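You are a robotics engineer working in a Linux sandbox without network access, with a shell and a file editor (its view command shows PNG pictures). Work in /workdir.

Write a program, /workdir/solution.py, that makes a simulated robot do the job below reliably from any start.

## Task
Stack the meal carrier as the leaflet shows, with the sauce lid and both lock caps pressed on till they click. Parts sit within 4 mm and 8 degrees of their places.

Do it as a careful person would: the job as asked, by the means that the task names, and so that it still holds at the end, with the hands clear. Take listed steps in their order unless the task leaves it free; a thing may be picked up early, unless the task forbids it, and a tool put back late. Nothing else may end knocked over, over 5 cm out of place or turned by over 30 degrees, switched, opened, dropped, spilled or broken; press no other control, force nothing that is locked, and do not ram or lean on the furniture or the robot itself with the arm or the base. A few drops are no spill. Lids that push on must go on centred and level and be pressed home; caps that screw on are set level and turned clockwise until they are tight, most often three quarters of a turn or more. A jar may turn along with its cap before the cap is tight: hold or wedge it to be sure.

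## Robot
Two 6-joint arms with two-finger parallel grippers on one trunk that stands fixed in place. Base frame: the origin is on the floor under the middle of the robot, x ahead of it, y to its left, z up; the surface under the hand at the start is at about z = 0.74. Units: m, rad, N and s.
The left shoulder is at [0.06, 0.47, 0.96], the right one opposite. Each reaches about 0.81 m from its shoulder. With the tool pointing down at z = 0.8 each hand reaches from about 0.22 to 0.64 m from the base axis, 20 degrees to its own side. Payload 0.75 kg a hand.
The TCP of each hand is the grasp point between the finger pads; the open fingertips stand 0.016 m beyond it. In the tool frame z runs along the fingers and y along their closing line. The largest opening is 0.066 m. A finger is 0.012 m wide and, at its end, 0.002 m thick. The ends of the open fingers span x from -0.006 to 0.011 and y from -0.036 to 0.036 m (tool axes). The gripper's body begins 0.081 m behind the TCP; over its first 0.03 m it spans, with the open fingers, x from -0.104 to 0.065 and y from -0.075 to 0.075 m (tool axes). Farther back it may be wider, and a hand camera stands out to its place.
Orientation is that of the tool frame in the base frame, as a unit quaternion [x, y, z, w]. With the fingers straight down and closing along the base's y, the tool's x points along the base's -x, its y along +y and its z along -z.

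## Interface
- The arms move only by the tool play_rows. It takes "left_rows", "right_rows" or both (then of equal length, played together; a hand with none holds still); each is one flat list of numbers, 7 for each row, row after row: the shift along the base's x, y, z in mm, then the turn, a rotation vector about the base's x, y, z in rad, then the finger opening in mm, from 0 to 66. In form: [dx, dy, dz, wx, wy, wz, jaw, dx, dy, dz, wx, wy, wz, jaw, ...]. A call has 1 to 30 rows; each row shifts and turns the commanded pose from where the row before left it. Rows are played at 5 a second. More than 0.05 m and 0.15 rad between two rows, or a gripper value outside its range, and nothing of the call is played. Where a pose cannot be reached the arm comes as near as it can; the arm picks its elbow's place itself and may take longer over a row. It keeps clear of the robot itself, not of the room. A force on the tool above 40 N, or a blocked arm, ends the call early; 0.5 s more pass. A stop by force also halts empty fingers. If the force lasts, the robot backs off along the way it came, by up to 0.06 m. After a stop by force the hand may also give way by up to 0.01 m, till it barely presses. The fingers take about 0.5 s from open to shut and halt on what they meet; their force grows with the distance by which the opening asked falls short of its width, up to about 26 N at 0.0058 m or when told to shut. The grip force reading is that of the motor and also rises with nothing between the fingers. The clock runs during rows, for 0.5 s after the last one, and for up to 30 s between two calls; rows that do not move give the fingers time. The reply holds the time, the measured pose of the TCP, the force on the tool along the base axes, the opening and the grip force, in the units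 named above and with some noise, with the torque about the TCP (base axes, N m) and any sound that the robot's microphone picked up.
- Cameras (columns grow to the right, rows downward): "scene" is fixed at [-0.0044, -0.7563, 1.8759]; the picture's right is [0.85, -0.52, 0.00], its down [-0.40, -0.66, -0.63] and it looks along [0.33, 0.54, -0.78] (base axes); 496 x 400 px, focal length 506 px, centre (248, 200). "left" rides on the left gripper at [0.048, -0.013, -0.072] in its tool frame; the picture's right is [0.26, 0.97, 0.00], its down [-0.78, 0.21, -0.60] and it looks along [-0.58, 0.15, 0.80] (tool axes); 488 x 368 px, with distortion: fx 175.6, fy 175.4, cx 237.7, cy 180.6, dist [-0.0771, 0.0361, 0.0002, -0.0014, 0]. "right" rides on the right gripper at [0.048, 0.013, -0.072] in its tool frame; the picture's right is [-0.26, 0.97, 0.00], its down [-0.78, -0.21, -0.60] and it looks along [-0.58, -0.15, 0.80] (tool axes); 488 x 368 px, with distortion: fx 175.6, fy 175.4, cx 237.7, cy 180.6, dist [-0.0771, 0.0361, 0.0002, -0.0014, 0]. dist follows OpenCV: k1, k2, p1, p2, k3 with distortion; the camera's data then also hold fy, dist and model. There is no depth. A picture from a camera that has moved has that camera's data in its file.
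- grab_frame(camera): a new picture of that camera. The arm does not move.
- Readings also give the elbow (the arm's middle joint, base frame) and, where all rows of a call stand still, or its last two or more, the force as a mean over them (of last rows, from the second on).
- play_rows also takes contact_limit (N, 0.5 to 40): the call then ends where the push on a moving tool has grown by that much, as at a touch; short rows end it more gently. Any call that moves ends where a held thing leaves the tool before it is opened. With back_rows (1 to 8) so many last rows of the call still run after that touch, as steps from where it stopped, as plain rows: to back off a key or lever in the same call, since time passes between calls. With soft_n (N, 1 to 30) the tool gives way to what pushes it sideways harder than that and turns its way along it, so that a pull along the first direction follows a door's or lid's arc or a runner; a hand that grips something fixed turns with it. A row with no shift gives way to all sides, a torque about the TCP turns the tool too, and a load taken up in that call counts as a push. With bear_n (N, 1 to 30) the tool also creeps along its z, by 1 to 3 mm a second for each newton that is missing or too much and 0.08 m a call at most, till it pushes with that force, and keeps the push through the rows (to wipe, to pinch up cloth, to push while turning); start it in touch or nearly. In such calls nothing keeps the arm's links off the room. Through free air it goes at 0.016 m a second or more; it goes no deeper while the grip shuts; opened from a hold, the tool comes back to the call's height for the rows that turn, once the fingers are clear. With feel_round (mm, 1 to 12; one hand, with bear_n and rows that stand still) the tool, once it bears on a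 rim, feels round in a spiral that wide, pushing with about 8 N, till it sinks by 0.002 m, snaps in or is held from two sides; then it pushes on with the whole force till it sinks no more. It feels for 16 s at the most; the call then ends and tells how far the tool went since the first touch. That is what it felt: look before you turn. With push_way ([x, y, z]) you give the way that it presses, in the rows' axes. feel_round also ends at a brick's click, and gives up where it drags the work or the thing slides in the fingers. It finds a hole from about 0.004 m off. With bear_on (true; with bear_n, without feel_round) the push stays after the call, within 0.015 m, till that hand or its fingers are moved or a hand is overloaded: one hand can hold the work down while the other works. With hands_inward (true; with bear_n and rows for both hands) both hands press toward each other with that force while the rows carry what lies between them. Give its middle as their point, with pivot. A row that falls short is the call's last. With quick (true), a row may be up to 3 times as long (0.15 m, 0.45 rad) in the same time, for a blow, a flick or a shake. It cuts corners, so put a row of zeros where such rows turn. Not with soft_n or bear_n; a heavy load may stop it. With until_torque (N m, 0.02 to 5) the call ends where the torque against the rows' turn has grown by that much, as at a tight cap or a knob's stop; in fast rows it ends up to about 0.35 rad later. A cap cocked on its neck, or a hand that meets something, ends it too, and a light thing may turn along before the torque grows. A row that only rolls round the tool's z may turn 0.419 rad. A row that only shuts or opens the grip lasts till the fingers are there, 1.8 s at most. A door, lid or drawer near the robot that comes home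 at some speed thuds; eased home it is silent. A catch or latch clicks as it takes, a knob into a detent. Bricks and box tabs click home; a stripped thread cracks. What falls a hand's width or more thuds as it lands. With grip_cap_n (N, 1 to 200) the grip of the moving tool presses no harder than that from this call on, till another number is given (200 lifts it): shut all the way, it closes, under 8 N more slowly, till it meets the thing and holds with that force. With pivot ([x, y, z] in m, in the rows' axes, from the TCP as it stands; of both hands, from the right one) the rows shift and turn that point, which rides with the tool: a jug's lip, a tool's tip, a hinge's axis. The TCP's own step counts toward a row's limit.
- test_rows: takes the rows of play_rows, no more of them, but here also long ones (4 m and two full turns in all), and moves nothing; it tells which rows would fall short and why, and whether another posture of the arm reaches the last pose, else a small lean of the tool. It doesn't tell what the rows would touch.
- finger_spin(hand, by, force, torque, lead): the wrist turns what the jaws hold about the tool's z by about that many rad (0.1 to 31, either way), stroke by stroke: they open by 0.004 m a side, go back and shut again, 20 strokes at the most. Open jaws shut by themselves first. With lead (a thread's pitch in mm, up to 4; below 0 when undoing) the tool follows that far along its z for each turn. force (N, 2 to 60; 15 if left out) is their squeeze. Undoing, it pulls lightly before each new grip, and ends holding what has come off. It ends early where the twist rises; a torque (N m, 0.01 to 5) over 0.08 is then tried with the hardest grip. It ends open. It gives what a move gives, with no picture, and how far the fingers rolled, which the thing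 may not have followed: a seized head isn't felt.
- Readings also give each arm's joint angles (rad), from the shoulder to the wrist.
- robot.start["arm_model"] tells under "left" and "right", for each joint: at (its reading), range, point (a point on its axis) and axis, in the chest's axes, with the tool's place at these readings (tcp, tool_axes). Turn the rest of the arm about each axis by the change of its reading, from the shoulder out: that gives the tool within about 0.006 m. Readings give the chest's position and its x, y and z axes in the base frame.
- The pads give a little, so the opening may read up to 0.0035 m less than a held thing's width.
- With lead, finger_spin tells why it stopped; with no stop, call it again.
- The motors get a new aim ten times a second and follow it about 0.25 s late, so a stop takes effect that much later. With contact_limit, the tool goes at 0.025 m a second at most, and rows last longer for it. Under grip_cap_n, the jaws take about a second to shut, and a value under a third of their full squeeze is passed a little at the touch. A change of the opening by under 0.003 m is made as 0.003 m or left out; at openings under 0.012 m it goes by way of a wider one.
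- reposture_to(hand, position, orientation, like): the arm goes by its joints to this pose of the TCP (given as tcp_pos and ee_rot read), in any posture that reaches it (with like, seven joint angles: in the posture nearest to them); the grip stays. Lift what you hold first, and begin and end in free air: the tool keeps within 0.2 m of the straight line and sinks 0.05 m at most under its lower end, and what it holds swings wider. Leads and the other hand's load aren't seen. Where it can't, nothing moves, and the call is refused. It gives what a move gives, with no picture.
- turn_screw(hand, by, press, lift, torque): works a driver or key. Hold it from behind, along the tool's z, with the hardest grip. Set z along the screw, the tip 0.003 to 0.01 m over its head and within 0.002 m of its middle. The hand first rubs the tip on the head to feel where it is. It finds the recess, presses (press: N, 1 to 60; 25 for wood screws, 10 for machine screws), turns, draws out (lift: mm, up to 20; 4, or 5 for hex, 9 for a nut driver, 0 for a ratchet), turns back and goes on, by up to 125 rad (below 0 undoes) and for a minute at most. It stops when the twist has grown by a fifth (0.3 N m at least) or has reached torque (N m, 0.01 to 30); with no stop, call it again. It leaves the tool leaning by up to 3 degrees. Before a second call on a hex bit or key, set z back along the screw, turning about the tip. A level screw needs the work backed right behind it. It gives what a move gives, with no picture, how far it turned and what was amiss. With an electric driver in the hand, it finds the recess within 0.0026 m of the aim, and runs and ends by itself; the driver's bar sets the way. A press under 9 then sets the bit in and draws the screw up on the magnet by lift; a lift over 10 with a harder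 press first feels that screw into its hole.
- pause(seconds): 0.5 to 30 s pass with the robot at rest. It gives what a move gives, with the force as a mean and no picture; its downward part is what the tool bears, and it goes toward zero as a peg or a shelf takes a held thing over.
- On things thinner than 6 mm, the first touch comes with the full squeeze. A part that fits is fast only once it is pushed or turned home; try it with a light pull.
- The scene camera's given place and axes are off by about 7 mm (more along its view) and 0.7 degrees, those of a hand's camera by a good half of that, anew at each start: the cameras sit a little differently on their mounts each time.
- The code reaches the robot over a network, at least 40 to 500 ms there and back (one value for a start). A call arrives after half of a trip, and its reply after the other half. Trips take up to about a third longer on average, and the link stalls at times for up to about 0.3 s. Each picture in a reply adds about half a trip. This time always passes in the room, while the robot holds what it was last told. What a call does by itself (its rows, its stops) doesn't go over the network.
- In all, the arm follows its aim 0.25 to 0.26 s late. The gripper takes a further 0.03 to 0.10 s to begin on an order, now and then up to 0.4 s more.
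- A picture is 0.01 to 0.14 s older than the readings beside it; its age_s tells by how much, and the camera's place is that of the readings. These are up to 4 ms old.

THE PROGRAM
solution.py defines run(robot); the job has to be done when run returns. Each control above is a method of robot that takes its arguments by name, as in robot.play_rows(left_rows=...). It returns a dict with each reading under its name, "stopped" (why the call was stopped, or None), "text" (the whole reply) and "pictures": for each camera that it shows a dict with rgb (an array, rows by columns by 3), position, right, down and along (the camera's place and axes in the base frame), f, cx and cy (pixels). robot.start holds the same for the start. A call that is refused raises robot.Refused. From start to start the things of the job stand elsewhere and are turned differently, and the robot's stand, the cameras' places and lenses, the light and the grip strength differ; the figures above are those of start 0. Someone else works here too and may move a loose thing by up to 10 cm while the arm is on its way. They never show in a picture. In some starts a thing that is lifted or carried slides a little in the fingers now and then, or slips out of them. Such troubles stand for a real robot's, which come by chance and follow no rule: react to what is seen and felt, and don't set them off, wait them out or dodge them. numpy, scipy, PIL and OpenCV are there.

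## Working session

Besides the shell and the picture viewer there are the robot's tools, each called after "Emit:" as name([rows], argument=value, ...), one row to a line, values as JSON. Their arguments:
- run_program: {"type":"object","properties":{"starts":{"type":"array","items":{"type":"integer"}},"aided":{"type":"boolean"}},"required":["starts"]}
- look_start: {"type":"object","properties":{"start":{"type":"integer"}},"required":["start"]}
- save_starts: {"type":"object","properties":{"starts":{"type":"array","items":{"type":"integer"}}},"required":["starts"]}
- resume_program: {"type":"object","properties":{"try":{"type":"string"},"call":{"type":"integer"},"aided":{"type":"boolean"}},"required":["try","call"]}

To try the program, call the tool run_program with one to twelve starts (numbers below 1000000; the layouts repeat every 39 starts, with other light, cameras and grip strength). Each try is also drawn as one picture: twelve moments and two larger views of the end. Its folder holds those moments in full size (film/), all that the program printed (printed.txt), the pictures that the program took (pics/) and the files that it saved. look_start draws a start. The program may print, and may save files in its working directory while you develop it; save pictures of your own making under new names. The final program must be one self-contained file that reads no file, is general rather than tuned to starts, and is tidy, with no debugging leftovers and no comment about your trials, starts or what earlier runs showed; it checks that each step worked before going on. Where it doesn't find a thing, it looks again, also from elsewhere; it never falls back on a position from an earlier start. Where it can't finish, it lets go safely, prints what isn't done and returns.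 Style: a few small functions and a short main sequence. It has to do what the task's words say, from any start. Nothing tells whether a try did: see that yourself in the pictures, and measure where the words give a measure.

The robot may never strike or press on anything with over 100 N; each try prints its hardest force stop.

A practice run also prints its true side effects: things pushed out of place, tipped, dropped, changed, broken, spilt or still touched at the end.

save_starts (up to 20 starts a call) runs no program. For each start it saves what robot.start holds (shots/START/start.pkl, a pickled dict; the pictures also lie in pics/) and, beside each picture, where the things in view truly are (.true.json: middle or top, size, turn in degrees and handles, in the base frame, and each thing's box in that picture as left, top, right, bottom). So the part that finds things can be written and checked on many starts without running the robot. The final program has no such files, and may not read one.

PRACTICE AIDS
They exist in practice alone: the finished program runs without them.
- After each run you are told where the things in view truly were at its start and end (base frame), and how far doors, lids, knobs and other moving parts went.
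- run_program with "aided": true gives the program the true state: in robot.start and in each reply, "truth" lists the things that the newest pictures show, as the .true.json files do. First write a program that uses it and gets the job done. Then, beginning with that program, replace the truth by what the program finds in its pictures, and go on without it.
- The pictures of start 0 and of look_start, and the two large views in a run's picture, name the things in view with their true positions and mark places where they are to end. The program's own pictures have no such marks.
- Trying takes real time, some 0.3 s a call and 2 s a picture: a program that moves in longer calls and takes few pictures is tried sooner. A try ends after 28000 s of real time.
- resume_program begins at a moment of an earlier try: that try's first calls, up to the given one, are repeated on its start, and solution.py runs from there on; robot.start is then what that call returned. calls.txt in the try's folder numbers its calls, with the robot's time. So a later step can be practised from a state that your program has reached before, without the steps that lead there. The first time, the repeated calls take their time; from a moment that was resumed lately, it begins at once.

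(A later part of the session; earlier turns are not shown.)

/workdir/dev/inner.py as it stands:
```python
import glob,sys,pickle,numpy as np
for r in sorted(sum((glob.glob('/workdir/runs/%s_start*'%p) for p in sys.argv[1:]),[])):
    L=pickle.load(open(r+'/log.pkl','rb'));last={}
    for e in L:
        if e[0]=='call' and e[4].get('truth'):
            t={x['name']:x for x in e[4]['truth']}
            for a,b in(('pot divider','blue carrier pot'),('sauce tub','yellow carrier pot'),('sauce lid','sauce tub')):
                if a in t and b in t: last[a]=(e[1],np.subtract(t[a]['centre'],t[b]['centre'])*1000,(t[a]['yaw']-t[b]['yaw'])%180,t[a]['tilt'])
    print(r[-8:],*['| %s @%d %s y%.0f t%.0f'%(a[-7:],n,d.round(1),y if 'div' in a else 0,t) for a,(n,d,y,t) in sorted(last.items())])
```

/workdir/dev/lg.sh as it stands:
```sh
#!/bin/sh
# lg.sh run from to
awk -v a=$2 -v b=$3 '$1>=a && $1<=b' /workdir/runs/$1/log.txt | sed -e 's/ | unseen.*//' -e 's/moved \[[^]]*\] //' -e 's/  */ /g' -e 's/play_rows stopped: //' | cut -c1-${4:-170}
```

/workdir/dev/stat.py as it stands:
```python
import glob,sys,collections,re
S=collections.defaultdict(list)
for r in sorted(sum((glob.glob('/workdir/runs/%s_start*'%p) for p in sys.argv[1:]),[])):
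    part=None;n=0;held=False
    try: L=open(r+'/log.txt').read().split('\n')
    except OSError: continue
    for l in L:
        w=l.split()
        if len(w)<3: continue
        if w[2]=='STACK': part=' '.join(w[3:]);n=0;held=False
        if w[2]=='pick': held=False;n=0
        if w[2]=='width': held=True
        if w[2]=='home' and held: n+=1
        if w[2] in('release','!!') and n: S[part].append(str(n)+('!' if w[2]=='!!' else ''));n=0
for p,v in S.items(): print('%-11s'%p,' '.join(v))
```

```bash
cd /workdir && for r in runs/02[5-9]_* runs/032_*; do [ -f $r/log.txt ] && awk -v r=$r '/ pick /{n++; p=$4" "$5} /slipped out/{print r, "pick#"n, p, "t="$2}' $r/log.txt; done; grep -h "!!" runs/02[5-9]_*/log.txt runs/032_*/log.txt | sed 's/.*!! //' | sort | uniq -c | sort -rn
```

```text
runs/025_start0 pick#11 lid right t=665.4
runs/025_start27 pick#10 red pot t=557.0
runs/028_start23 pick#13 red pot t=764.6
runs/028_start23 pick#16 handle left t=918.8
runs/028_start24 pick#13 lid right t=685.3
runs/029_start26 pick#6 lid right t=317.4
runs/029_start28 pick#7 yellow pot t=379.4
runs/029_start28 pick#15 handle left t=780.3
runs/029_start34 pick#13 lid right t=768.2
runs/029_start34 pick#15 handle left t=865.1
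runs/029_start37 pick#6 yellow pot t=364.4
runs/029_start37 pick#14 handle left t=756.7
runs/032_start160 pick#7 yellow pot t=418.2
      8 handle: the handle is nowhere to be seen
      5 lock cap: it does not go in
      5 frame: the frame is nowhere to be seen
      5 frame: its rods cannot be reached
      4 lock cap: there is no free way
      4 lid: it slipped out of the fingers
      4 lid: it is not where it was
      4 handle: it slipped out of the fingers
      3 yellow pot: it slipped out of the fingers
      3 handle: it is not where it was
      3 divider: it is not where it was
      3 blue pot: the frame is not where it was
      2 sauce tub: the sauce tub is nowhere to be seen
      2 sauce tub: it is not where it was
      2 red pot: it slipped out of the fingers
      2 lock cap: it is not where it was
      2 lid: the frame is not where it was
      2 handle: it does not sit right
      2 blue pot: the frame is nowhere to be seen
      2 Stopped: gave up on the lock cap. Not stacked: lock cap.
      2 Stopped: gave up on the handle. Not stacked: handle, lock cap, lock cap.
      2 Stopped: gave up on the frame. Not stacked: blue pot, divider, lid, yellow pot, sauce tub, sauce lid, lid, red pot, lid, handle, lock cap, lock cap.
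      1 yellow pot: it is not where it was
      1 handle: out of reach
      1 handle: it does not go in
      1 frame: it is not where it was
      1 divider: the fingers missed it
      1 divider: it does not sit right
      1 divider: it cannot be reached
      1 blue pot: it is not where it was
      1 blue pot: it does not seem to sit right
      1 Stopped: gave up on the divider. Not stacked: divider, lid, yellow pot, sauce tub, sauce lid, lid, red pot, lid, handle, lock cap, lock cap.
      1 Stopped: gave up on the blue pot. Not stacked: blue pot, divider, lid, yellow pot, sauce tub, sauce lid, lid, red pot, lid, handle, lock cap, lock cap.
```

```bash
cd /workdir && grep -n "STACK handle" runs/032_start142/log.txt; a=$(grep "STACK handle" runs/032_start142/log.txt | head -1 | awk '{print $1}'); dev/lg.sh 032_start142 $((a+14)) $((a+52)) 220 | grep -v unseen
```

```text
244: 416  929.2 STACK handle
 432 967.9 look l q0.78 w31 handle err[-2.7 0.6 0.6] y-0.0 t0/1 true[322 14] foot957
 433 967.9 look r q0.45 w120 handle err[-2.7 1.5 0.1] y0.1 t1/1 true[322 14] foot957 | q0.37 frame err[-2.1 0.7 -0.5] y0.1 t0/0 true[324 12] foot740
 436 974.3 look l q0.70 w33 handle err[-2.7 1.7 0.2] y0.6 t0/1 true[325 10] foot946
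 437 974.3 look r q0.45 w119 handle err[-2.7 1.9 -0.4] y0.6 t0/1 true[325 10] foot945 | q0.39 frame err[-2.1 0.8 -0.5] y0.1 t0/0 true[324 12] foot740
 442 984.0 home [-0.2 0.0 -1.9] [0.2 -0.0 -0.1]
 444 989.4 press 2 [0.4 -0.1 -2.4] [-0.0 0.2 -0.1]
 445 989.4 look l q0.59 w33 handle err[-0.6 2.0 -1.6] y0.3 t8/2 true[324 12] foot917
 446 989.4 look r q0.39 w95 handle err[-1.9 2.0 -1.8] y-0.8 t7/2 true[324 12] foot917 | q0.39 frame err[-2.4 0.8 -0.5] y0.2 t0/0 true[324 12] foot740
 448 995.4 look l q0.67 w33 handle err[-2.0 1.9 -1.1] y1.0 t2/5 true[326 11] foot946
 449 995.4 look r q0.38 w115 handle err[-3.4 4.1 -2.0] y0.4 t1/5 true[326 11] foot947 | q0.41 frame err[-2.3 0.8 -0.6] y0.3 t0/0 true[324 12] foot740
 452 1002.3 home [-0.1 0.1 -1.3] [-0.6 -0.2 -0.0]
 454 1007.4 press 2 [0.7 5.9 -18.9] [2.2 1.1 -0.1]
 455 1007.4 look l q0.63 w33 handle err[-3.4 2.6 -1.3] y-0.3 t0/1 true[325 4] foot938
 456 1007.4 look r q0.47 w113 handle err[-2.4 1.6 -1.7] y0.0 t1/1 true[325 4] foot938 | q0.34 frame err[-1.9 0.9 -0.6] y0.2 t0/0 true[324 12] foot740
 458 1013.1 look l q0.67 w33 handle err[-1.9 1.6 -1.0] y0.3 t0/2 true[323 12] foot946
 459 1013.1 look r q0.46 w119 handle err[-2.0 2.0 -0.9] y0.4 t1/2 true[323 12] foot946 | q0.37 frame err[-1.9 0.8 -0.6] y0.2 t0/0 true[324 12] foot740
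 463 1021.3 home [0.3 0.2 1.7] [0.5 -0.2 0.3]
 465 1026.4 press 2 [1.0 0.4 0.3] [0.2 -0.1 -0.1]
 466 1026.4 look l q0.65 w33 handle err[-2.2 2.6 -1.3] y0.4 t1/1 true[324 12] foot916
 467 1026.4 look r q0.54 w103 handle err[-2.2 2.1 -1.8] y0.3 t2/1 true[324 12] foot916 | q0.36 frame err[-2.1 0.7 -0.6] y0.1 t0/0 true[324 12] foot740
 468 1031.5 press 0 [-0.7 -0.1 1.7] [-0.1 -0.1 -0.4]
 468 1031.5 release
```

Emit:
run_program(starts=[195,196,197,198,200,202,203,204,205], aided=true)

```text
start 195: the program ran to its end; ended at 1030 s after 495 calls; force stops 0; side effects: none; picture: runs/033_start195/film.png
truly, at the start (base frame, m): carrier frame middle [0.535, 0.021, 0.839], turned 15.0 degrees; blue carrier pot middle [0.328, 0.234, 0.767], turned -77.0 degrees; yellow carrier pot middle [0.535, 0.222, 0.767], turned -124.0 degrees; red carrier pot middle [0.518, 0.421, 0.767], turned 176.0 degrees; carrier lid middle [0.312, -0.123, 0.748], turned -87.0 degrees; carrier lid middle [0.579, -0.147, 0.748], turned 0.0 degrees; carrier lid middle [0.325, -0.267, 0.748], turned 4.0 degrees; pot divider middle [0.604, -0.316, 0.766], turned -60.0 degrees; sauce tub middle [0.318, -0.412, 0.754], turned 57.0 degrees; carrier handle middle [0.364, 0.036, 0.762], turned -65.0 degrees; sauce lid middle [0.539, -0.292, 0.754], turned 122.0 degrees; lock cap middle [0.481, -0.113, 0.75], turned -116.0 degrees; lock cap middle [0.396, -0.422, 0.75], turned 42.0 degrees; drying board middle [0.56, -0.341, 0.751], turned -60.0 degrees
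truly, at the end (base frame, m): carrier frame middle [0.319, 0.01, 0.839], turned 1.0 degrees; blue carrier pot middle [0.32, 0.009, 0.772], turned 1.0 degrees; yellow carrier pot middle [0.319, 0.01, 0.829], turned -179.0 degrees; red carrier pot middle [0.319, 0.01, 0.886], turned 180.0 degrees; carrier lid middle [0.319, 0.009, 0.851], turned -146.0 degrees; carrier lid middle [0.319, 0.009, 0.794], turned 90.0 degrees; carrier lid middle [0.32, 0.01, 0.908], turned 167.0 degrees; carrier handle middle [0.319, 0.009, 0.938], turned -179.0 degrees; lock cap middle [0.39, 0.011, 0.935], turned -99.0 degrees; lock cap middle [0.248, 0.009, 0.935], turned -41.0 degrees; white pizza box lid flap middle [0.4, -0.625, 0.741], turned to 0.0 degrees (shut 90.0, open 0.0); drying board middle [0.56, -0.341, 0.751], turned -60.0 degrees; white pizza box left lid wing middle [0.304, -0.722, 0.741], turned to 0.0 degrees (shut 90.0, open 0.0); white pizza box lid middle [0.4, -0.725, 0.741], turned to 0.0 degrees (shut 90.0, open 0.0)
truly, parts that move: white pizza box lid flap turns from 90 (shut) to 0 (open) degrees: 0 at the start, 0 to 0 on the way, 0 at the end; white pizza box left lid wing turns from 90 (shut) to 0 (open) degrees: 0 at the start, 0 to 0 on the way, 0 at the end; white pizza box right lid wing turns from 90 (shut) to 0 (open) degrees: 0 at the start, 0 to 0 on the way, 0 at the end; white pizza box lid turns from 90 (shut) to 0 (open) degrees: 0 at the start, 0 to 0 on the way, 0 at the end
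sauce lid: it is not where it was

start 196: the program ran to its end; ended at 1009 s after 537 calls; force stops 0; side effects: none; picture: runs/033_start196/film.png
truly, at the start (base frame, m): carrier frame middle [0.533, 0.036, 0.839], turned -172.0 degrees; blue carrier pot middle [0.386, 0.286, 0.767], turned 174.0 degrees; yellow carrier pot middle [0.592, 0.227, 0.767], turned 25.0 degrees; red carrier pot middle [0.528, 0.466, 0.767], turned 28.0 degrees; carrier lid middle [0.332, -0.136, 0.748], turned -92.0 degrees; carrier lid middle [0.607, -0.143, 0.748], turned -61.0 degrees; carrier lid middle [0.397, -0.35, 0.748], turned -103.0 degrees; pot divider middle [0.627, -0.326, 0.766], turned -89.0 degrees; sauce tub middle [0.587, -0.45, 0.754], turned 136.0 degrees; carrier handle middle [0.297, 0.056, 0.762], turned -100.0 degrees; sauce lid middle [0.377, -0.017, 0.745], turned 109.0 degrees; lock cap middle [0.557, -0.272, 0.759], turned -56.0 degrees; lock cap middle [0.678, -0.341, 0.749], turned -88.0 degrees; drying board middle [0.577, -0.327, 0.751], turned -89.0 degrees
truly, at the end (base frame, m): carrier frame middle [0.319, 0.009, 0.839], turned -175.0 degrees; blue carrier pot middle [0.32, 0.009, 0.772], turned -175.0 degrees; yellow carrier pot middle [0.319, 0.008, 0.829], turned 5.0 degrees; red carrier pot middle [0.32, 0.009, 0.886], turned 5.0 degrees; carrier lid middle [0.32, 0.009, 0.908], turned -162.0 degrees; carrier lid middle [0.32, 0.009, 0.794], turned 35.0 degrees; carrier lid middle [0.32, 0.008, 0.851], turned -159.0 degrees; carrier handle middle [0.319, 0.009, 0.938], turned -175.0 degrees; lock cap middle [0.389, 0.016, 0.935], turned -83.0 degrees; lock cap middle [0.678, -0.341, 0.749], turned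 -88.0 degrees; white pizza box lid flap middle [0.45, -0.625, 0.741], turned to 0.0 degrees (shut 90.0, open 0.0); white pizza box left lid wing middle [0.354, -0.722, 0.741], turned to 0.0 degrees (shut 90.0, open 0.0); drying board middle [0.575, -0.327, 0.751], turned -89.0 degrees
truly, parts that move: white pizza box lid flap turns from 90 (shut) to 0 (open) degrees: 0 at the start, 0 to 0 on the way, 0 at the end; white pizza box left lid wing turns from 90 (shut) to 0 (open) degrees: 0 at the start, 0 to 0 on the way, 0 at the end; white pizza box right lid wing turns from 90 (shut) to 0 (open) degrees: 0 at the start, 0 to 0 on the way, 0 at the end; white pizza box lid turns from 90 (shut) to 0 (open) degrees: 0 at the start, 0 to 0 on the way, 0 at the end
lock cap: it cannot be reached
lock cap: it cannot be reached
lock cap: it cannot be reached
lock cap: it cannot be reached
lock cap: it cannot be reached
Stopped: gave up on the lock cap. Not stacked: lock cap.

start 197: the program ran to its end; ended at 895 s after 533 calls; force stops 0; side effects: none; picture: runs/033_start197/film.png
truly, at the start (base frame, m): carrier frame middle [0.537, -0.059, 0.839], turned -175.0 degrees; blue carrier pot middle [0.348, 0.15, 0.767], turned 3.0 degrees; yellow carrier pot middle [0.542, 0.156, 0.767], turned 180.0 degrees; red carrier pot middle [0.426, 0.317, 0.767], turned 25.0 degrees; carrier lid middle [0.32, -0.232, 0.748], turned 26.0 degrees; carrier lid middle [0.49, -0.235, 0.748], turned -90.0 degrees; carrier lid middle [0.282, -0.411, 0.748], turned -96.0 degrees; pot divider middle [0.523, -0.437, 0.766], turned -92.0 degrees; sauce tub middle [0.677, -0.25, 0.754], turned 92.0 degrees; carrier handle middle [0.341, -0.039, 0.762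], turned 126.0 degrees; sauce lid middle [0.597, -0.306, 0.745], turned 114.0 degrees; lock cap middle [0.519, -0.568, 0.75], turned -122.0 degrees; lock cap middle [0.522, -0.322, 0.75], turned 106.0 degrees; drying board middle [0.473, -0.435, 0.751], turned -92.0 degrees; meal carrier leaflet middle [0.776, 0.033, 0.873], turned -91.0 degrees
truly, at the end (base frame, m): carrier frame middle [0.311, 0.003, 0.839], turned 151.0 degrees; blue carrier pot middle [0.312, 0.002, 0.772], turned -29.0 degrees; yellow carrier pot middle [0.312, 0.003, 0.829], turned 151.0 degrees; red carrier pot middle [0.312, 0.003, 0.886], turned 151.0 degrees; carrier lid middle [0.311, 0.003, 0.908], turned -168.0 degrees; carrier lid middle [0.311, 0.003, 0.851], turned -179.0 degrees; carrier lid middle [0.312, 0.002, 0.794], turned -155.0 degrees; carrier handle middle [0.311, 0.004, 0.938], turned 151.0 degrees; lock cap middle [0.249, 0.038, 0.935], turned -13.0 degrees; lock cap middle [0.374, -0.031, 0.935], turned 125.0 degrees; drying board middle [0.473, -0.435, 0.751], turned -92.0 degrees; white pizza box lid flap middle [0.4, -0.725, 0.741], turned to 0.0 degrees (shut 90.0, open 0.0)
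truly, parts that move: white pizza box lid flap turns from 90 (shut) to 0 (open) degrees: 0 at the start, 0 to 0 on the way, 0 at the end; white pizza box right lid wing turns from 90 (shut) to 0 (open) degrees: 0 at the start, 0 to 0 on the way, 0 at the end; white pizza box left lid wing turns from 90 (shut) to 0 (open) degrees: 0 at the start, 0 to 0 on the way, 0 at the end
handle: there is no free way

start 198: the program ran to its end; ended at 1142 s after 591 calls; force stops 0; side effects: none; picture: runs/033_start198/film.png
truly, at the start (base frame, m): carrier frame middle [0.489, 0.124, 0.839], turned -176.0 degrees; blue carrier pot middle [0.353, 0.352, 0.767], turned 59.0 degrees; yellow carrier pot middle [0.564, 0.359, 0.767], turned 93.0 degrees; red carrier pot middle [0.362, 0.541, 0.767], turned 169.0 degrees; carrier lid middle [0.351, -0.029, 0.748], turned -96.0 degrees; carrier lid middle [0.503, -0.021, 0.748], turned -89.0 degrees; carrier lid middle [0.317, -0.248, 0.748], turned -91.0 degrees; pot divider middle [0.538, -0.201, 0.766], turned -86.0 degrees; sauce tub middle [0.475, -0.122, 0.761], turned -87.0 degrees; carrier handle middle [0.317, 0.135, 0.762], turned -78.0 degrees; sauce lid middle [0.614, -0.062, 0.745], turned -37.0 degrees; lock cap middle [0.495, -0.386, 0.75], turned -64.0 degrees; lock cap middle [0.591, -0.336, 0.75], turned -97.0 degrees; drying board middle [0.488, -0.204, 0.751], turned -86.0 degrees
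truly, at the end (base frame, m): carrier frame middle [0.313, -0.006, 0.839], turned -149.0 degrees; blue carrier pot middle [0.313, -0.007, 0.772], turned -149.0 degrees; yellow carrier pot middle [0.314, -0.007, 0.829], turned 31.0 degrees; red carrier pot middle [0.312, -0.006, 0.886], turned -150.0 degrees; carrier lid middle [0.314, -0.008, 0.851], turned -100.0 degrees; carrier lid middle [0.312, -0.006, 0.908], turned 46.0 degrees; carrier lid middle [0.313, -0.007, 0.794], turned -150.0 degrees; carrier handle middle [0.313, -0.007, 0.938], turned 31.0 degrees; lock cap middle [0.374, 0.03, 0.935], turned -108.0 degrees; lock cap middle [0.252, -0.043, 0.935], turned -54.0 degrees; white pizza box lid flap middle [0.4, -0.525, 0.741], turned to 0.0 degrees (shut 90.0, open 0.0); white pizza box left lid wing middle [0.304, -0.622, 0.741], turned to 0.0 degrees (shut 90.0, open 0.0); white pizza box lid middle [0.4, -0.626, 0.741], turned to 0.0 degrees (shut 90.0, open 0.0); white pizza box right lid wing middle [0.495, -0.622, 0.741], turned to 0.0 degrees (shut 90.0, open 0.0); drying board middle [0.489, -0.205, 0.751], turned -86.0 degrees; white pizza box left back ear middle [0.294, -0.732, 0.741], turned to 0.0 degrees (shut 90.0, open 0.0)
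truly, parts that move: white pizza box lid flap turns from 90 (shut) to 0 (open) degrees: 0 at the start, 0 to 0 on the way, 0 at the end; white pizza box left lid wing turns from 90 (shut) to 0 (open) degrees: 0 at the start, 0 to 0 on the way, 0 at the end; white pizza box lid turns from 90 (shut) to 0 (open) degrees: 0 at the start, 0 to 0 on the way, 0 at the end; white pizza box right lid wing turns from 90 (shut) to 0 (open) degrees: 0 at the start, 0 to 0 on the way, 0 at the end; white pizza box back wall turns from 90 (shut) to 0 (open) degrees: -0 at the start, -0 to -0 on the way, -0 at the end; white pizza box left back ear turns from 90 (shut) to 0 (open) degrees: 0 at the start, 0 to 0 on the way, 0 at the end
lid: there is no free way
sauce tub: it is not where it was

start 200: the program ran to its end; ended at 956 s after 535 calls; force stops 0; side effects: none; picture: runs/033_start200/film.png
truly, at the start (base frame, m): carrier frame middle [0.567, -0.061, 0.839], turned 93.0 degrees; blue carrier pot middle [0.323, 0.129, 0.767], turned -84.0 degrees; yellow carrier pot middle [0.565, 0.13, 0.767], turned -88.0 degrees; red carrier pot middle [0.326, 0.333, 0.767], turned 114.0 degrees; carrier lid middle [0.312, -0.228, 0.748], turned -83.0 degrees; carrier lid middle [0.5, -0.228, 0.748], turned -84.0 degrees; carrier lid middle [0.287, -0.435, 0.748], turned -89.0 degrees; pot divider middle [0.535, -0.41, 0.766], turned -90.0 degrees; sauce tub middle [0.391, -0.439, 0.759], turned -111.0 degrees; carrier handle middle [0.29, -0.065, 0.762], turned -72.0 degrees; sauce lid middle [0.622, -0.352, 0.745], turned 136.0 degrees; lock cap middle [0.391, 0.013, 0.75], turned 96.0 degrees; lock cap middle [0.591, -0.438, 0.75], turned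 -155.0 degrees; drying board middle [0.485, -0.41, 0.751], turned -90.0 degrees
truly, at the end (base frame, m): carrier frame middle [0.32, 0.013, 0.839], turned 169.0 degrees; blue carrier pot middle [0.32, 0.012, 0.772], turned -11.0 degrees; yellow carrier pot middle [0.32, 0.012, 0.829], turned 169.0 degrees; red carrier pot middle [0.32, 0.014, 0.886], turned 169.0 degrees; carrier lid middle [0.32, 0.013, 0.851], turned -139.0 degrees; carrier lid middle [0.32, 0.014, 0.908], turned 8.0 degrees; carrier lid middle [0.319, 0.012, 0.794], turned 169.0 degrees; carrier handle middle [0.32, 0.013, 0.938], turned -11.0 degrees; lock cap middle [0.389, 0.0, 0.935], turned 116.0 degrees; lock cap middle [0.25, 0.027, 0.935], turned -78.0 degrees; drying board middle [0.485, -0.41, 0.751], turned -90.0 degrees; white pizza box lid flap middle [0.4, -0.725, 0.741], turned to 0.0 degrees (shut 90.0, open 0.0)
truly, parts that move: white pizza box lid flap turns from 90 (shut) to 0 (open) degrees: 0 at the start, 0 to 0 on the way, 0 at the end; white pizza box right lid wing turns from 90 (shut) to 0 (open) degrees: 0 at the start, 0 to 0 on the way, 0 at the end; white pizza box left lid wing turns from 90 (shut) to 0 (open) degrees: 0 at the start, 0 to 0 on the way, 0 at the end; white pizza box lid turns from 90 (shut) to 0 (open) degrees: 0 at the start, 0 to 0 on the way, 0 at the end

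start 202: the program ran to its end; ended at 1195 s after 579 calls; force stops 0; side effects: none; picture: runs/033_start202/film.png
truly, at the start (base frame, m): carrier frame middle [0.547, -0.054, 0.839], turned 72.0 degrees; blue carrier pot middle [0.337, 0.145, 0.767], turned 83.0 degrees; yellow carrier pot middle [0.548, 0.151, 0.767], turned -101.0 degrees; red carrier pot middle [0.392, 0.338, 0.767], turned 175.0 degrees; carrier lid middle [0.342, -0.258, 0.748], turned -96.0 degrees; carrier lid middle [0.516, -0.255, 0.748], turned -3.0 degrees; carrier lid middle [0.357, -0.421, 0.748], turned 106.0 degrees; pot divider middle [0.585, -0.41, 0.766], turned -90.0 degrees; sauce tub middle [0.654, -0.413, 0.754], turned -16.0 degrees; carrier handle middle [0.357, -0.077, 0.762], turned -62.0 degrees; sauce lid middle [0.547, -0.54, 0.745], turned -16.0 degrees; lock cap middle [0.549, -0.409, 0.759], turned 87.0 degrees; lock cap middle [0.662, -0.321, 0.75], turned -112.0 degrees; drying board middle [0.535, -0.41, 0.751], turned -90.0 degrees
truly, at the end (base frame, m): carrier frame middle [0.32, 0.01, 0.839], turned 164.0 degrees; blue carrier pot middle [0.321, 0.01, 0.772], turned -16.0 degrees; yellow carrier pot middle [0.321, 0.011, 0.829], turned 164.0 degrees; red carrier pot middle [0.321, 0.011, 0.886], turned -16.0 degrees; carrier lid middle [0.321, 0.011, 0.851], turned -158.0 degrees; carrier lid middle [0.322, 0.011, 0.794], turned 104.0 degrees; carrier lid middle [0.321, 0.012, 0.908], turned -60.0 degrees; carrier handle middle [0.351, 0.142, 0.75], turned -16.0 degrees; lock cap middle [0.548, -0.409, 0.759], turned 86.0 degrees; lock cap middle [0.662, -0.321, 0.75], turned -112.0 degrees; drying board middle [0.534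, -0.41, 0.751], turned -90.0 degrees
truly, parts that move: white pizza box lid flap turns from 90 (shut) to 0 (open) degrees: 0 at the start, 0 to 0 on the way, 0 at the end; white pizza box right lid wing turns from 90 (shut) to 0 (open) degrees: 0 at the start, 0 to 0 on the way, 0 at the end; white pizza box lid turns from 90 (shut) to 0 (open) degrees: 0 at the start, 0 to 0 on the way, 0 at the end; white pizza box left lid wing turns from 90 (shut) to 0 (open) degrees: 0 at the start, 0 to 0 on the way, 0 at the end
blue pot: it slipped out of the fingers
frame: it is not where it was
handle: it slipped out of the fingers
handle: it cannot be reached
handle: it cannot be reached
handle: it cannot be reached
handle: it cannot be reached
Stopped: gave up on the handle. Not stacked: handle, lock cap, lock cap.

start 203: the program ran to its end; ended at 874 s after 532 calls; force stops 0; side effects: none; picture: runs/033_start203/film.png
truly, at the start (base frame, m): carrier frame middle [0.485, -0.087, 0.839], turned -88.0 degrees; blue carrier pot middle [0.312, 0.136, 0.767], turned 87.0 degrees; yellow carrier pot middle [0.516, 0.09, 0.767], turned 9.0 degrees; red carrier pot middle [0.525, 0.302, 0.767], turned 0.0 degrees; carrier lid middle [0.302, -0.224, 0.748], turned -89.0 degrees; carrier lid middle [0.561, -0.26, 0.748], turned 178.0 degrees; carrier lid middle [0.298, -0.371, 0.748], turned -93.0 degrees; pot divider middle [0.535, -0.41, 0.766], turned -90.0 degrees; sauce tub middle [0.482, -0.428, 0.763], turned 18.0 degrees; carrier handle middle [0.362, -0.051, 0.762], turned -72.0 degrees; sauce lid middle [0.336, -0.52, 0.745], turned 140.0 degrees; lock cap middle [0.458, -0.527, 0.75], turned 41.0 degrees; lock cap middle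 [0.695, -0.286, 0.75], turned -151.0 degrees; drying board middle [0.485, -0.41, 0.751], turned -90.0 degrees; meal carrier leaflet middle [0.744, -0.04, 0.873], turned -90.0 degrees
truly, at the end (base frame, m): carrier frame middle [0.32, 0.011, 0.839], turned -36.0 degrees; blue carrier pot middle [0.32, 0.011, 0.772], turned 143.0 degrees; yellow carrier pot middle [0.32, 0.011, 0.829], turned -36.0 degrees; red carrier pot middle [0.32, 0.012, 0.886], turned -36.0 degrees; carrier lid middle [0.32, 0.011, 0.851], turned -171.0 degrees; carrier lid middle [0.32, 0.013, 0.908], turned -113.0 degrees; carrier lid middle [0.32, 0.012, 0.794], turned -160.0 degrees; carrier handle middle [0.32, 0.011, 0.938], turned -36.0 degrees; lock cap middle [0.262, 0.053, 0.935], turned 56.0 degrees; lock cap middle [0.377, -0.031, 0.935], turned -99.0 degrees; drying board middle [0.484, -0.41, 0.751], turned -90.0 degrees; white pizza box lid flap middle [0.4, -0.725, 0.741], turned to 0.0 degrees (shut 90.0, open 0.0)
truly, parts that move: white pizza box lid flap turns from 90 (shut) to 0 (open) degrees: 0 at the start, 0 to 0 on the way, 0 at the end; white pizza box right lid wing turns from 90 (shut) to 0 (open) degrees: 0 at the start, 0 to 0 on the way, 0 at the end; white pizza box left lid wing turns from 90 (shut) to 0 (open) degrees: 0 at the start, 0 to 0 on the way, 0 at the end; white pizza box lid turns from 90 (shut) to 0 (open) degrees: 0 at the start, 0 to 0 on the way, 0 at the end
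sauce lid: it slipped out of the fingers

start 204: the program ran to its end; ended at 887 s after 531 calls; force stops 0; side effects: none; picture: runs/033_start204/film.png
truly, at the start (base frame, m): carrier frame middle [0.506, 0.064, 0.839], turned 109.0 degrees; blue carrier pot middle [0.314, 0.249, 0.767], turned -118.0 degrees; yellow carrier pot middle [0.515, 0.254, 0.767], turned -168.0 degrees; red carrier pot middle [0.477, 0.438, 0.767], turned -10.0 degrees; carrier lid middle [0.356, -0.136, 0.748], turned -89.0 degrees; carrier lid middle [0.49, -0.135, 0.748], turned -90.0 degrees; carrier lid middle [0.316, -0.304, 0.748], turned -95.0 degrees; pot divider middle [0.535, -0.31, 0.766], turned -90.0 degrees; sauce tub middle [0.667, -0.329, 0.754], turned -65.0 degrees; carrier handle middle [0.311, 0.035, 0.762], turned -121.0 degrees; sauce lid middle [0.617, -0.149, 0.745], turned -114.0 degrees; lock cap middle [0.33, -0.422, 0.75], turned 167.0 degrees; lock cap middle [0.469, -0.223, 0.75], turned 52.0 degrees
truly, at the end (base frame, m): carrier frame middle [0.314, 0.002, 0.839], turned 30.0 degrees; blue carrier pot middle [0.314, 0.001, 0.772], turned 30.0 degrees; yellow carrier pot middle [0.314, 0.001, 0.829], turned -150.0 degrees; red carrier pot middle [0.314, 0.001, 0.886], turned 30.0 degrees; carrier lid middle [0.314, 0.002, 0.851], turned -90.0 degrees; carrier lid middle [0.314, 0.0, 0.908], turned -31.0 degrees; carrier lid middle [0.315, 0.002, 0.794], turned -155.0 degrees; carrier handle middle [0.314, 0.002, 0.938], turned -150.0 degrees; lock cap middle [0.252, -0.033, 0.935], turned -60.0 degrees; lock cap middle [0.375, 0.038, 0.935], turned 157.0 degrees; white pizza box lid flap middle [0.4, -0.625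, 0.741], turned to 0.0 degrees (shut 90.0, open 0.0); drying board middle [0.484, -0.31, 0.751], turned -90.0 degrees; white pizza box left lid wing middle [0.304, -0.722, 0.741], turned to 0.0 degrees (shut 90.0, open 0.0); white pizza box lid middle [0.4, -0.725, 0.741], turned to 0.0 degrees (shut 90.0, open 0.0)
truly, parts that move: white pizza box lid flap turns from 90 (shut) to 0 (open) degrees: 0 at the start, 0 to 0 on the way, 0 at the end; white pizza box left lid wing turns from 90 (shut) to 0 (open) degrees: 0 at the start, 0 to 0 on the way, 0 at the end; white pizza box right lid wing turns from 90 (shut) to 0 (open) degrees: 0 at the start, 0 to 0 on the way, 0 at the end; white pizza box lid turns from 90 (shut) to 0 (open) degrees: 0 at the start, 0 to 0 on the way, 0 at the end

start 205: the program ran to its end; ended at 1016 s after 565 calls; force stops 0; side effects: none; picture: runs/033_start205/film.png
truly, at the start (base frame, m): carrier frame middle [0.612, 0.103, 0.839], turned -78.0 degrees; blue carrier pot middle [0.341, 0.276, 0.767], turned -94.0 degrees; yellow carrier pot middle [0.58, 0.29, 0.767], turned -175.0 degrees; red carrier pot middle [0.46, 0.497, 0.767], turned 51.0 degrees; carrier lid middle [0.344, -0.096, 0.748], turned -87.0 degrees; carrier lid middle [0.577, -0.068, 0.748], turned -90.0 degrees; carrier lid middle [0.355, -0.24, 0.748], turned -90.0 degrees; pot divider middle [0.576, -0.243, 0.766], turned -94.0 degrees; sauce tub middle [0.685, -0.114, 0.754], turned 128.0 degrees; carrier handle middle [0.408, 0.085, 0.762], turned 85.0 degrees; sauce lid middle [0.685, -0.186, 0.745], turned 84.0 degrees; lock cap middle [0.59, -0.343, 0.75], turned -53.0 degrees; lock cap middle [0.356, -0.37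, 0.75], turned 84.0 degrees; drying board middle [0.526, -0.24, 0.751], turned -94.0 degrees
truly, at the end (base frame, m): carrier frame middle [0.325, 0.004, 0.839], turned -166.0 degrees; blue carrier pot middle [0.326, 0.003, 0.772], turned 14.0 degrees; yellow carrier pot middle [0.325, 0.004, 0.829], turned -166.0 degrees; red carrier pot middle [0.326, 0.004, 0.886], turned -166.0 degrees; carrier lid middle [0.325, 0.004, 0.794], turned -74.0 degrees; carrier lid middle [0.325, 0.004, 0.851], turned -1.0 degrees; carrier lid middle [0.325, 0.005, 0.908], turned 102.0 degrees; carrier handle middle [0.325, 0.004, 0.938], turned -166.0 degrees; lock cap middle [0.394, 0.021, 0.935], turned -72.0 degrees; lock cap middle [0.256, -0.013, 0.935], turned -10.0 degrees; white pizza box lid flap middle [0.45, -0.575, 0.741], turned to 0.0 degrees (shut 90.0, open 0.0); white pizza box left lid wing middle [0.354, -0.672, 0.741], turned to 0.0 degrees (shut 90.0, open 0.0); white pizza box lid middle [0.45, -0.676, 0.741], turned to 0.0 degrees (shut 90.0, open 0.0); drying board middle [0.526, -0.24, 0.751], turned -94.0 degrees
truly, parts that move: white pizza box lid flap turns from 90 (shut) to 0 (open) degrees: 0 at the start, 0 to 0 on the way, 0 at the end; white pizza box left lid wing turns from 90 (shut) to 0 (open) degrees: 0 at the start, 0 to 0 on the way, 0 at the end; white pizza box lid turns from 90 (shut) to 0 (open) degrees: 0 at the start, 0 to 0 on the way, 0 at the end; white pizza box right lid wing turns from 90 (shut) to 0 (open) degrees: 0 at the start, 0 to 0 on the way, 0 at the end
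```

```bash
cd /workdir; for r in runs/033_*; do echo $r snaps $(grep -c snap $r/log.txt) $(grep -c "heard: .*\(thud\|crack\)" $r/log.txt); done; python dev/inner.py 033; python dev/stat.py 033; echo; grep -n "survey" runs/033_start196/log.txt | cut -c1-600; tail -32 runs/033_start196/log.txt | cut -c1-170
```

```text
runs/033_start195 snaps 3 0
runs/033_start196 snaps 2 0
runs/033_start197 snaps 3 0
runs/033_start198 snaps 3 0
runs/033_start200 snaps 3 0
runs/033_start202 snaps 1 0
runs/033_start203 snaps 3 0
runs/033_start204 snaps 3 0
runs/033_start205 snaps 3 0
start195 | divider @495 [ 0.  1. -7.] y90 t0 | uce lid @495 [ 0.  0. 13.] y0 t0 | uce tub @495 [  0.   0. -10.] y0 t0
start196 | divider @537 [ 0.  0. -7.] y90 t0 | uce lid @537 [ 0.  0. 13.] y0 t0 | uce tub @537 [  0.   0. -10.] y0 t0
start197 | divider @533 [ 0.  0. -7.] y90 t0 | uce lid @533 [ 0.  0. 13.] y0 t0 | uce tub @533 [ -1.   0. -10.] y0 t0
start198 | divider @591 [ 1. -1. -7.] y90 t0 | uce lid @591 [ 0.  0. 13.] y0 t0 | uce tub @591 [  0.   0. -10.] y0 t0
start200 | divider @535 [ 0.  0. -7.] y90 t0 | uce lid @535 [ 0.  0. 13.] y0 t0 | uce tub @535 [  0.   0. -10.] y0 t0
start202 | divider @579 [ 1.  1. -7.] y90 t0 | uce lid @579 [ 0.  0. 13.] y0 t0 | uce tub @579 [  1.   0. -10.] y0 t0
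start203 | divider @532 [ 0.  1. -7.] y90 t0 | uce lid @532 [ 0.  0. 13.] y0 t0 | uce tub @532 [  0.   0. -10.] y0 t0
start204 | divider @531 [ 0.  1. -7.] y90 t0 | uce lid @531 [ 0.  0. 13.] y0 t0 | uce tub @531 [ -1.   0. -10.] y0 t0
start205 | divider @565 [ 0.  1. -7.] y90 t0 | uce lid @565 [ 0.  0. 13.] y0 t0 | uce tub @565 [  0.   0. -10.] y0 t0
blue pot    1 1 1 1 1 2 2 1 1
divider     1 1 1 1 1 1 1 2 1
lid         1 1 1 1 1 1 1 1 1 1 1 1 1 1 1 1 1 1 1 1 1 1 1 1 1 1 1
yellow pot  1 1 1 1 1 1 1 1 1
sauce tub   1 3 1 1 1 2 1 1 1
sauce lid   1 1 1 1 1 1 1 1 1
red pot     1 2 1 1 1 1 1 1 2
handle      1 1 1 1 1 1 1 1
lock cap    1 1 1 1 1 1 1 1 1 1 1 1 1 1 1

15:  38   59.4 survey leaflet [822 35 740] | blue pot [386 289 740] | yellow pot [594 230 740] | red pot [530 472 740] | lid [609 -143 740] | lid [398 -352 740] | lid [332 -136 740] | frame [535 37 740] | board [578 -328 740] | divider [628 -327 749] | handle [297 56 740] | sauce tub [590 -452 740] | sauce lid [377 -16 740] | lock cap [559 -274 749] | lock cap [689 -342 749]
 504  870.8 aside lock cap
 504  870.8 !! lock cap: it cannot be reached
 504  870.8 find lock cap
 508  886.1   search lock cap 0.47 [670 -342 750] t90
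 508  886.1 STACK lock cap
 508  886.1 find lock cap
 512  896.0   search lock cap 0.46 [670 -341 750] t90 0.17 [634 -364 750] t90
 512  896.0 aside lock cap
 512  896.0 !! lock cap: it cannot be reached
 512  896.0 find lock cap
 516  912.3   search lock cap 0.49 [670 -341 750] t90
 516  912.3 STACK lock cap
 516  912.3 find lock cap
 520  928.5   search lock cap 0.59 [670 -341 750] t90 0.38 [616 -289 759] t90
 520  928.5 aside lock cap
 520  928.5 !! lock cap: it cannot be reached
 520  928.5 find lock cap
 524  946.8   search lock cap 0.58 [670 -342 750] t90 0.41 [640 -283 750] t90
 524  946.8 STACK lock cap
 524  946.8 find lock cap
 528  964.5   search lock cap 0.59 [670 -342 750] t90 0.44 [643 -275 750] t90
 528  964.5 aside lock cap
 528  964.5 !! lock cap: it cannot be reached
 528  964.5 find lock cap
 532  982.6   search lock cap 0.47 [670 -342 750] t90 0.25 [618 -406 743] t50
 532  982.6 STACK lock cap
 532  982.6 find lock cap
 536  996.7   search lock cap 0.47 [670 -342 750] t90 0.22 [620 -407 742] t49
 536  996.7 aside lock cap
 536  996.7 !! lock cap: it cannot be reached
 536  996.7 !! Stopped: gave up on the lock cap. Not stacked: lock cap.
 537 1008.5 end cpu 266
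```

```bash
cd /workdir && a=$(grep "STACK handle" runs/033_start202/log.txt | head -1 | awk '{print $1}'); dev/lg.sh 033_start202 $a 900 170 | head -60; cat dev/plan.py; cat dev/resume.sh
```

```text
 467 842.5 look l q0.65 w185 lid err[2.0 -5.9 0.5] y0.0 t0/0 true[321 12] foot900 | q0.54 red pot err[2.0 -5.8 1.0] y-0.1 t0/0 true[321 11] foot859
 467 842.5 STACK handle
 467 842.5 pick handle left tilt 15
 470 852.9 look l q0.50 w157 handle err[1.9 -3.5 -0.1] y0.0 t0/0 true[361 198] foot740 | q0.50 frame err[1.8 -4.5 -0.0] y-0.0 t0/0 true[320 10] foot740
 472 856.0 look l q0.52 w165 handle err[1.7 -3.5 -0.1] y0.0 t0/0 true[361 198] foot740 | q0.52 frame err[1.8 -4.5 -0.0] y-0.0 t0/0 true[320 10] foot740
 474 858.7 look l q0.53 w166 handle err[1.4 -3.4 -0.0] y0.1 t0/0 true[361 198] foot740 | q0.43 frame err[1.8 -4.5 -0.0] y-0.0 t0/0 true[320 10] foot740
 475 860.3 home [0.1 0.2 -0.9] [-0.5 -0.1 0.4]
 476 861.7 width 16.7
 478 863.6 look l q0.52 w99 handle err[0.6 -3.3 0.1] y-0.2 t2/2 true[360 200] foot778 | q0.57 frame err[1.8 -4.5 -0.0] y-0.0 t0/0 true[320 10] foot740
 480 868.6 look r q0.47 w21 handle err[-0.7 -3.4 -0.3] y-0.2 t2/3 true[362 199] foot779 | q0.57 frame err[1.8 -4.5 -0.0] y-0.1 t0/0 true[320 10] foot740
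 481 871.5 * stopped in row 5 (left hand): the held thing left the tool; the commanded pose is now the measured one heard: None 
 481 871.5 !! handle: it slipped out of the fingers
 483 874.8 find handle
 488 888.5 search handle 0.48 [359 160 752] t96 0.13 [209 127 752] t96
 488 888.5 STACK handle
 488 888.5 find handle
 492 904.3 search handle 0.34 [364 159 752] t96
 492 904.3 aside handle
 492 904.3 !! handle: it cannot be reached
 492 904.3 find handle
 496 919.0 search handle 0.23 [365 164 752] t96 0.12 [201 99 752] t96
 500 931.8 search handle 0.35 [266 -26 740] t0 0.33 [226 -32 752] t96
 518 982.9 search handle 0.48 [358 159 752] t96 0.21 [255 -442 752] t96
 522 996.6 search handle 0.42 [359 161 752] t96
 522 996.6 STACK handle
 522 996.6 find handle
 526 1009.6 search handle 0.28 [362 163 752] t96
 545 1059.2 search handle 0.29 [442 555 752] t96 0.24 [220 -407 740] t0
 549 1075.0 search handle 0.34 [267 427 740] t0 0.15 [575 461 752] t96
 553 1092.0 * None heard: None OOR
 556 1102.7 search handle 0.15 [245 -410 740] t0
 561 1125.0 search handle
 561 1125.0 aside handle
 561 1125.0 !! handle: it cannot be reached
 561 1125.0 find handle
 566 1151.7 search handle 0.33 [359 162 752] t96 0.23 [257 10 752] t96
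 566 1151.7 STACK handle
 566 1151.7 find handle
 570 1164.7 search handle 0.40 [359 161 752] t96 0.28 [243 -14 740] t0
 570 1164.7 aside handle
 570 1164.7 !! handle: it cannot be reached
 570 1164.7 find handle
 574 1174.7 search handle 0.36 [361 162 752] t96 0.20 [241 16 752] t96
 574 1174.7 STACK handle
 574 1174.7 find handle
 578 1185.3 search handle 0.49 [359 160 752] t96 0.21 [244 225 740] t0
 578 1185.3 aside handle
 578 1185.3 !! handle: it cannot be reached
 578 1185.3 !! Stopped: gave up on the handle. Not stacked: handle, lock cap, lock cap.
 579 1195.0 end cpu 307
"""planner test: ideal arms, perfect sight"""
from lib import *
NAMES={'blue pot':'blue carrier pot','yellow pot':'yellow carrier pot','red pot':'red carrier pot','lid':'carrier lid','frame':'carrier frame','handle':'carrier handle','leaflet':'meal carrier leaflet','board':'drying board','divider':'pot divider'}
import json
def layout(i): return json.load(open('/workdir/data/truth.json'))[str(i)]
class Robot:
    Refused=KeyError
    def __init__(s,i):
        s.start=pickle.load(open(f'/workdir/shots/{i}/start.pkl','rb'));s.d=dict(s.start);s.L={k:Linkage(Belief(),k) for k in('left','right')};s.P={};s.clock=0;s.pics=0
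        for k,a in s.L.items(): a.read(s.d);s.P[k]=a.links(a.q-SAG)[-1]
    def play_rows(s,contact_limit=None,**kw):
        s.d=dict(s.d,stopped=None,text='',heard='snap');s.clock+=.9
        for k,a in s.L.items():
            if k+'_rows' in kw:
                T=s.P[k]
                for r in np.reshape(kw[k+'_rows'],(-1,7)):
                    assert size(r[:3])<50 and size(r[3:6])<.15,r
                    p=T[:3,3]+r[:3]/1000;T=pose(turn=r[3:6])@T;T[:3,3]=p;s.clock+=max(.2,size(r[:3])/25*bool(contact_limit))
                    q=a.joints(T);assert np.isfinite(q).all();a.q=a.q+0;a.q=np.clip(a.q,q+SAG-FRICTION,q+SAG+FRICTION)
                s.P[k]=T;s.d[k+'_joint angles']=np.insert(a.q,2,0);s.d[k+'_tcp_pos']=a.pose()[:3,3];s.d[k+'_grip_width']=r[6]/1000 or s.want
        return s.d
def test(i,verbose=0):
    T=layout(i);rb=Robot(i);out=[];t0=time.time()
    def survey(cell):
        for arm in cell.arms: arm.follow([survey_posture(arm,*SURVEY[0])])
        left=list(T)
        for p in cell.world.parts:
            c=[t for t in left if t['name']==NAMES.get(p.name,p.name)]
            if p.name=='divider': p.known=True;continue
            if c:
                t=c[0];left.remove(t);X=true_pose(t)
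                if t['tilt']>80: b=[u for u in T if 'board' in u['name']][0]['centre'];X=max((shift(*t['centre'])@about(2,(t['yaw']+k)*DEG)@LYING for k in(90,-90)),key=lambda X:X[:3,2]@(X[:3,3]-b))
                elif t['tilt']: X=shift(z=.006)@X
            elif p.name=='board': X=true_pose([t for t in T if 'div' in t['name']][0])@shift(0,-.05,-.009)
            elif p.name=='leaflet': X=shift(max(.76,max(t['centre'][0] for t in T if abs(t['centre'][1])<.25)+.17),.05,.74)@about(2,-np.pi/2)
            else: X=shift(.3,-.55-.06*len(out),.74);out.append('MISSING '+p.name)
            p.reset(X,np.zeros(6));p.known=True
        o=np.vstack([p.skin() for p in cell.world.others() if p.name!='leaflet'])[:,:2];cell.bounds=o.min(0),o.max(0)
    def look(cell,arm,part,around=None):
        rb.pics+=1
        for p in cell.world.parts: p.quality=1
        return 1
    def find(c,p):
        X=p.pose()
        if p.name=='lock cap' and tilt_of(X)<.5: p.reset(shift(X[0,3],X[1,3],.74),np.zeros(6))
    pick0,aside0=ORIG
    def pick(cell,part,plan):
        rb.want=part.hold.width;X=part.pose()@plan.reach
        out.append('%s:%s%d%s'%(part.name.split()[-1][:3] if 'sauce' not in part.name else 's'+part.name[6],plan.arm.side[0],tilt_of(-X)/DEG+.5,'' if np.allclose(plan.grip,plan.reach) else '~%d'%(size(turn_of(inv(plan.grip)@plan.reach))/DEG+.5)));pick0(cell,part,plan)
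    def aside(cell,part,*r): out.append('(');aside0(cell,part,*r);out.append(')')
    Cell.survey,Cell.look,Cell.find,Cell.pick,Cell.put_aside=survey,look,find,pick,aside
    import lib;lib.print=lambda *a:out.append('!!'+' '.join(map(str,a)))
    try: run(rb)
    except Exception as e:
        if verbose: raise
        out.append('CRASH '+repr(e))
    print(i,' '.join(out),'sim %d pics %d cpu %d'%(rb.clock,rb.pics,time.time()-t0),flush=True)
ORIG=Cell.pick,Cell.put_aside
if __name__=='__main__':
    for i in eval(sys.argv[1]): test(i,len(sys.argv)>2)
#!/bin/sh
# resume.sh "'028_start23','029_start28'" nsteps
cd /workdir; cat src/[0-9]_*.py dev/tail.py dev/resume_tail.py $3 > solution.py; echo "_CASES=[$1];_STEPS=${2:-1}" >> solution.py; python -c "import solution"
```

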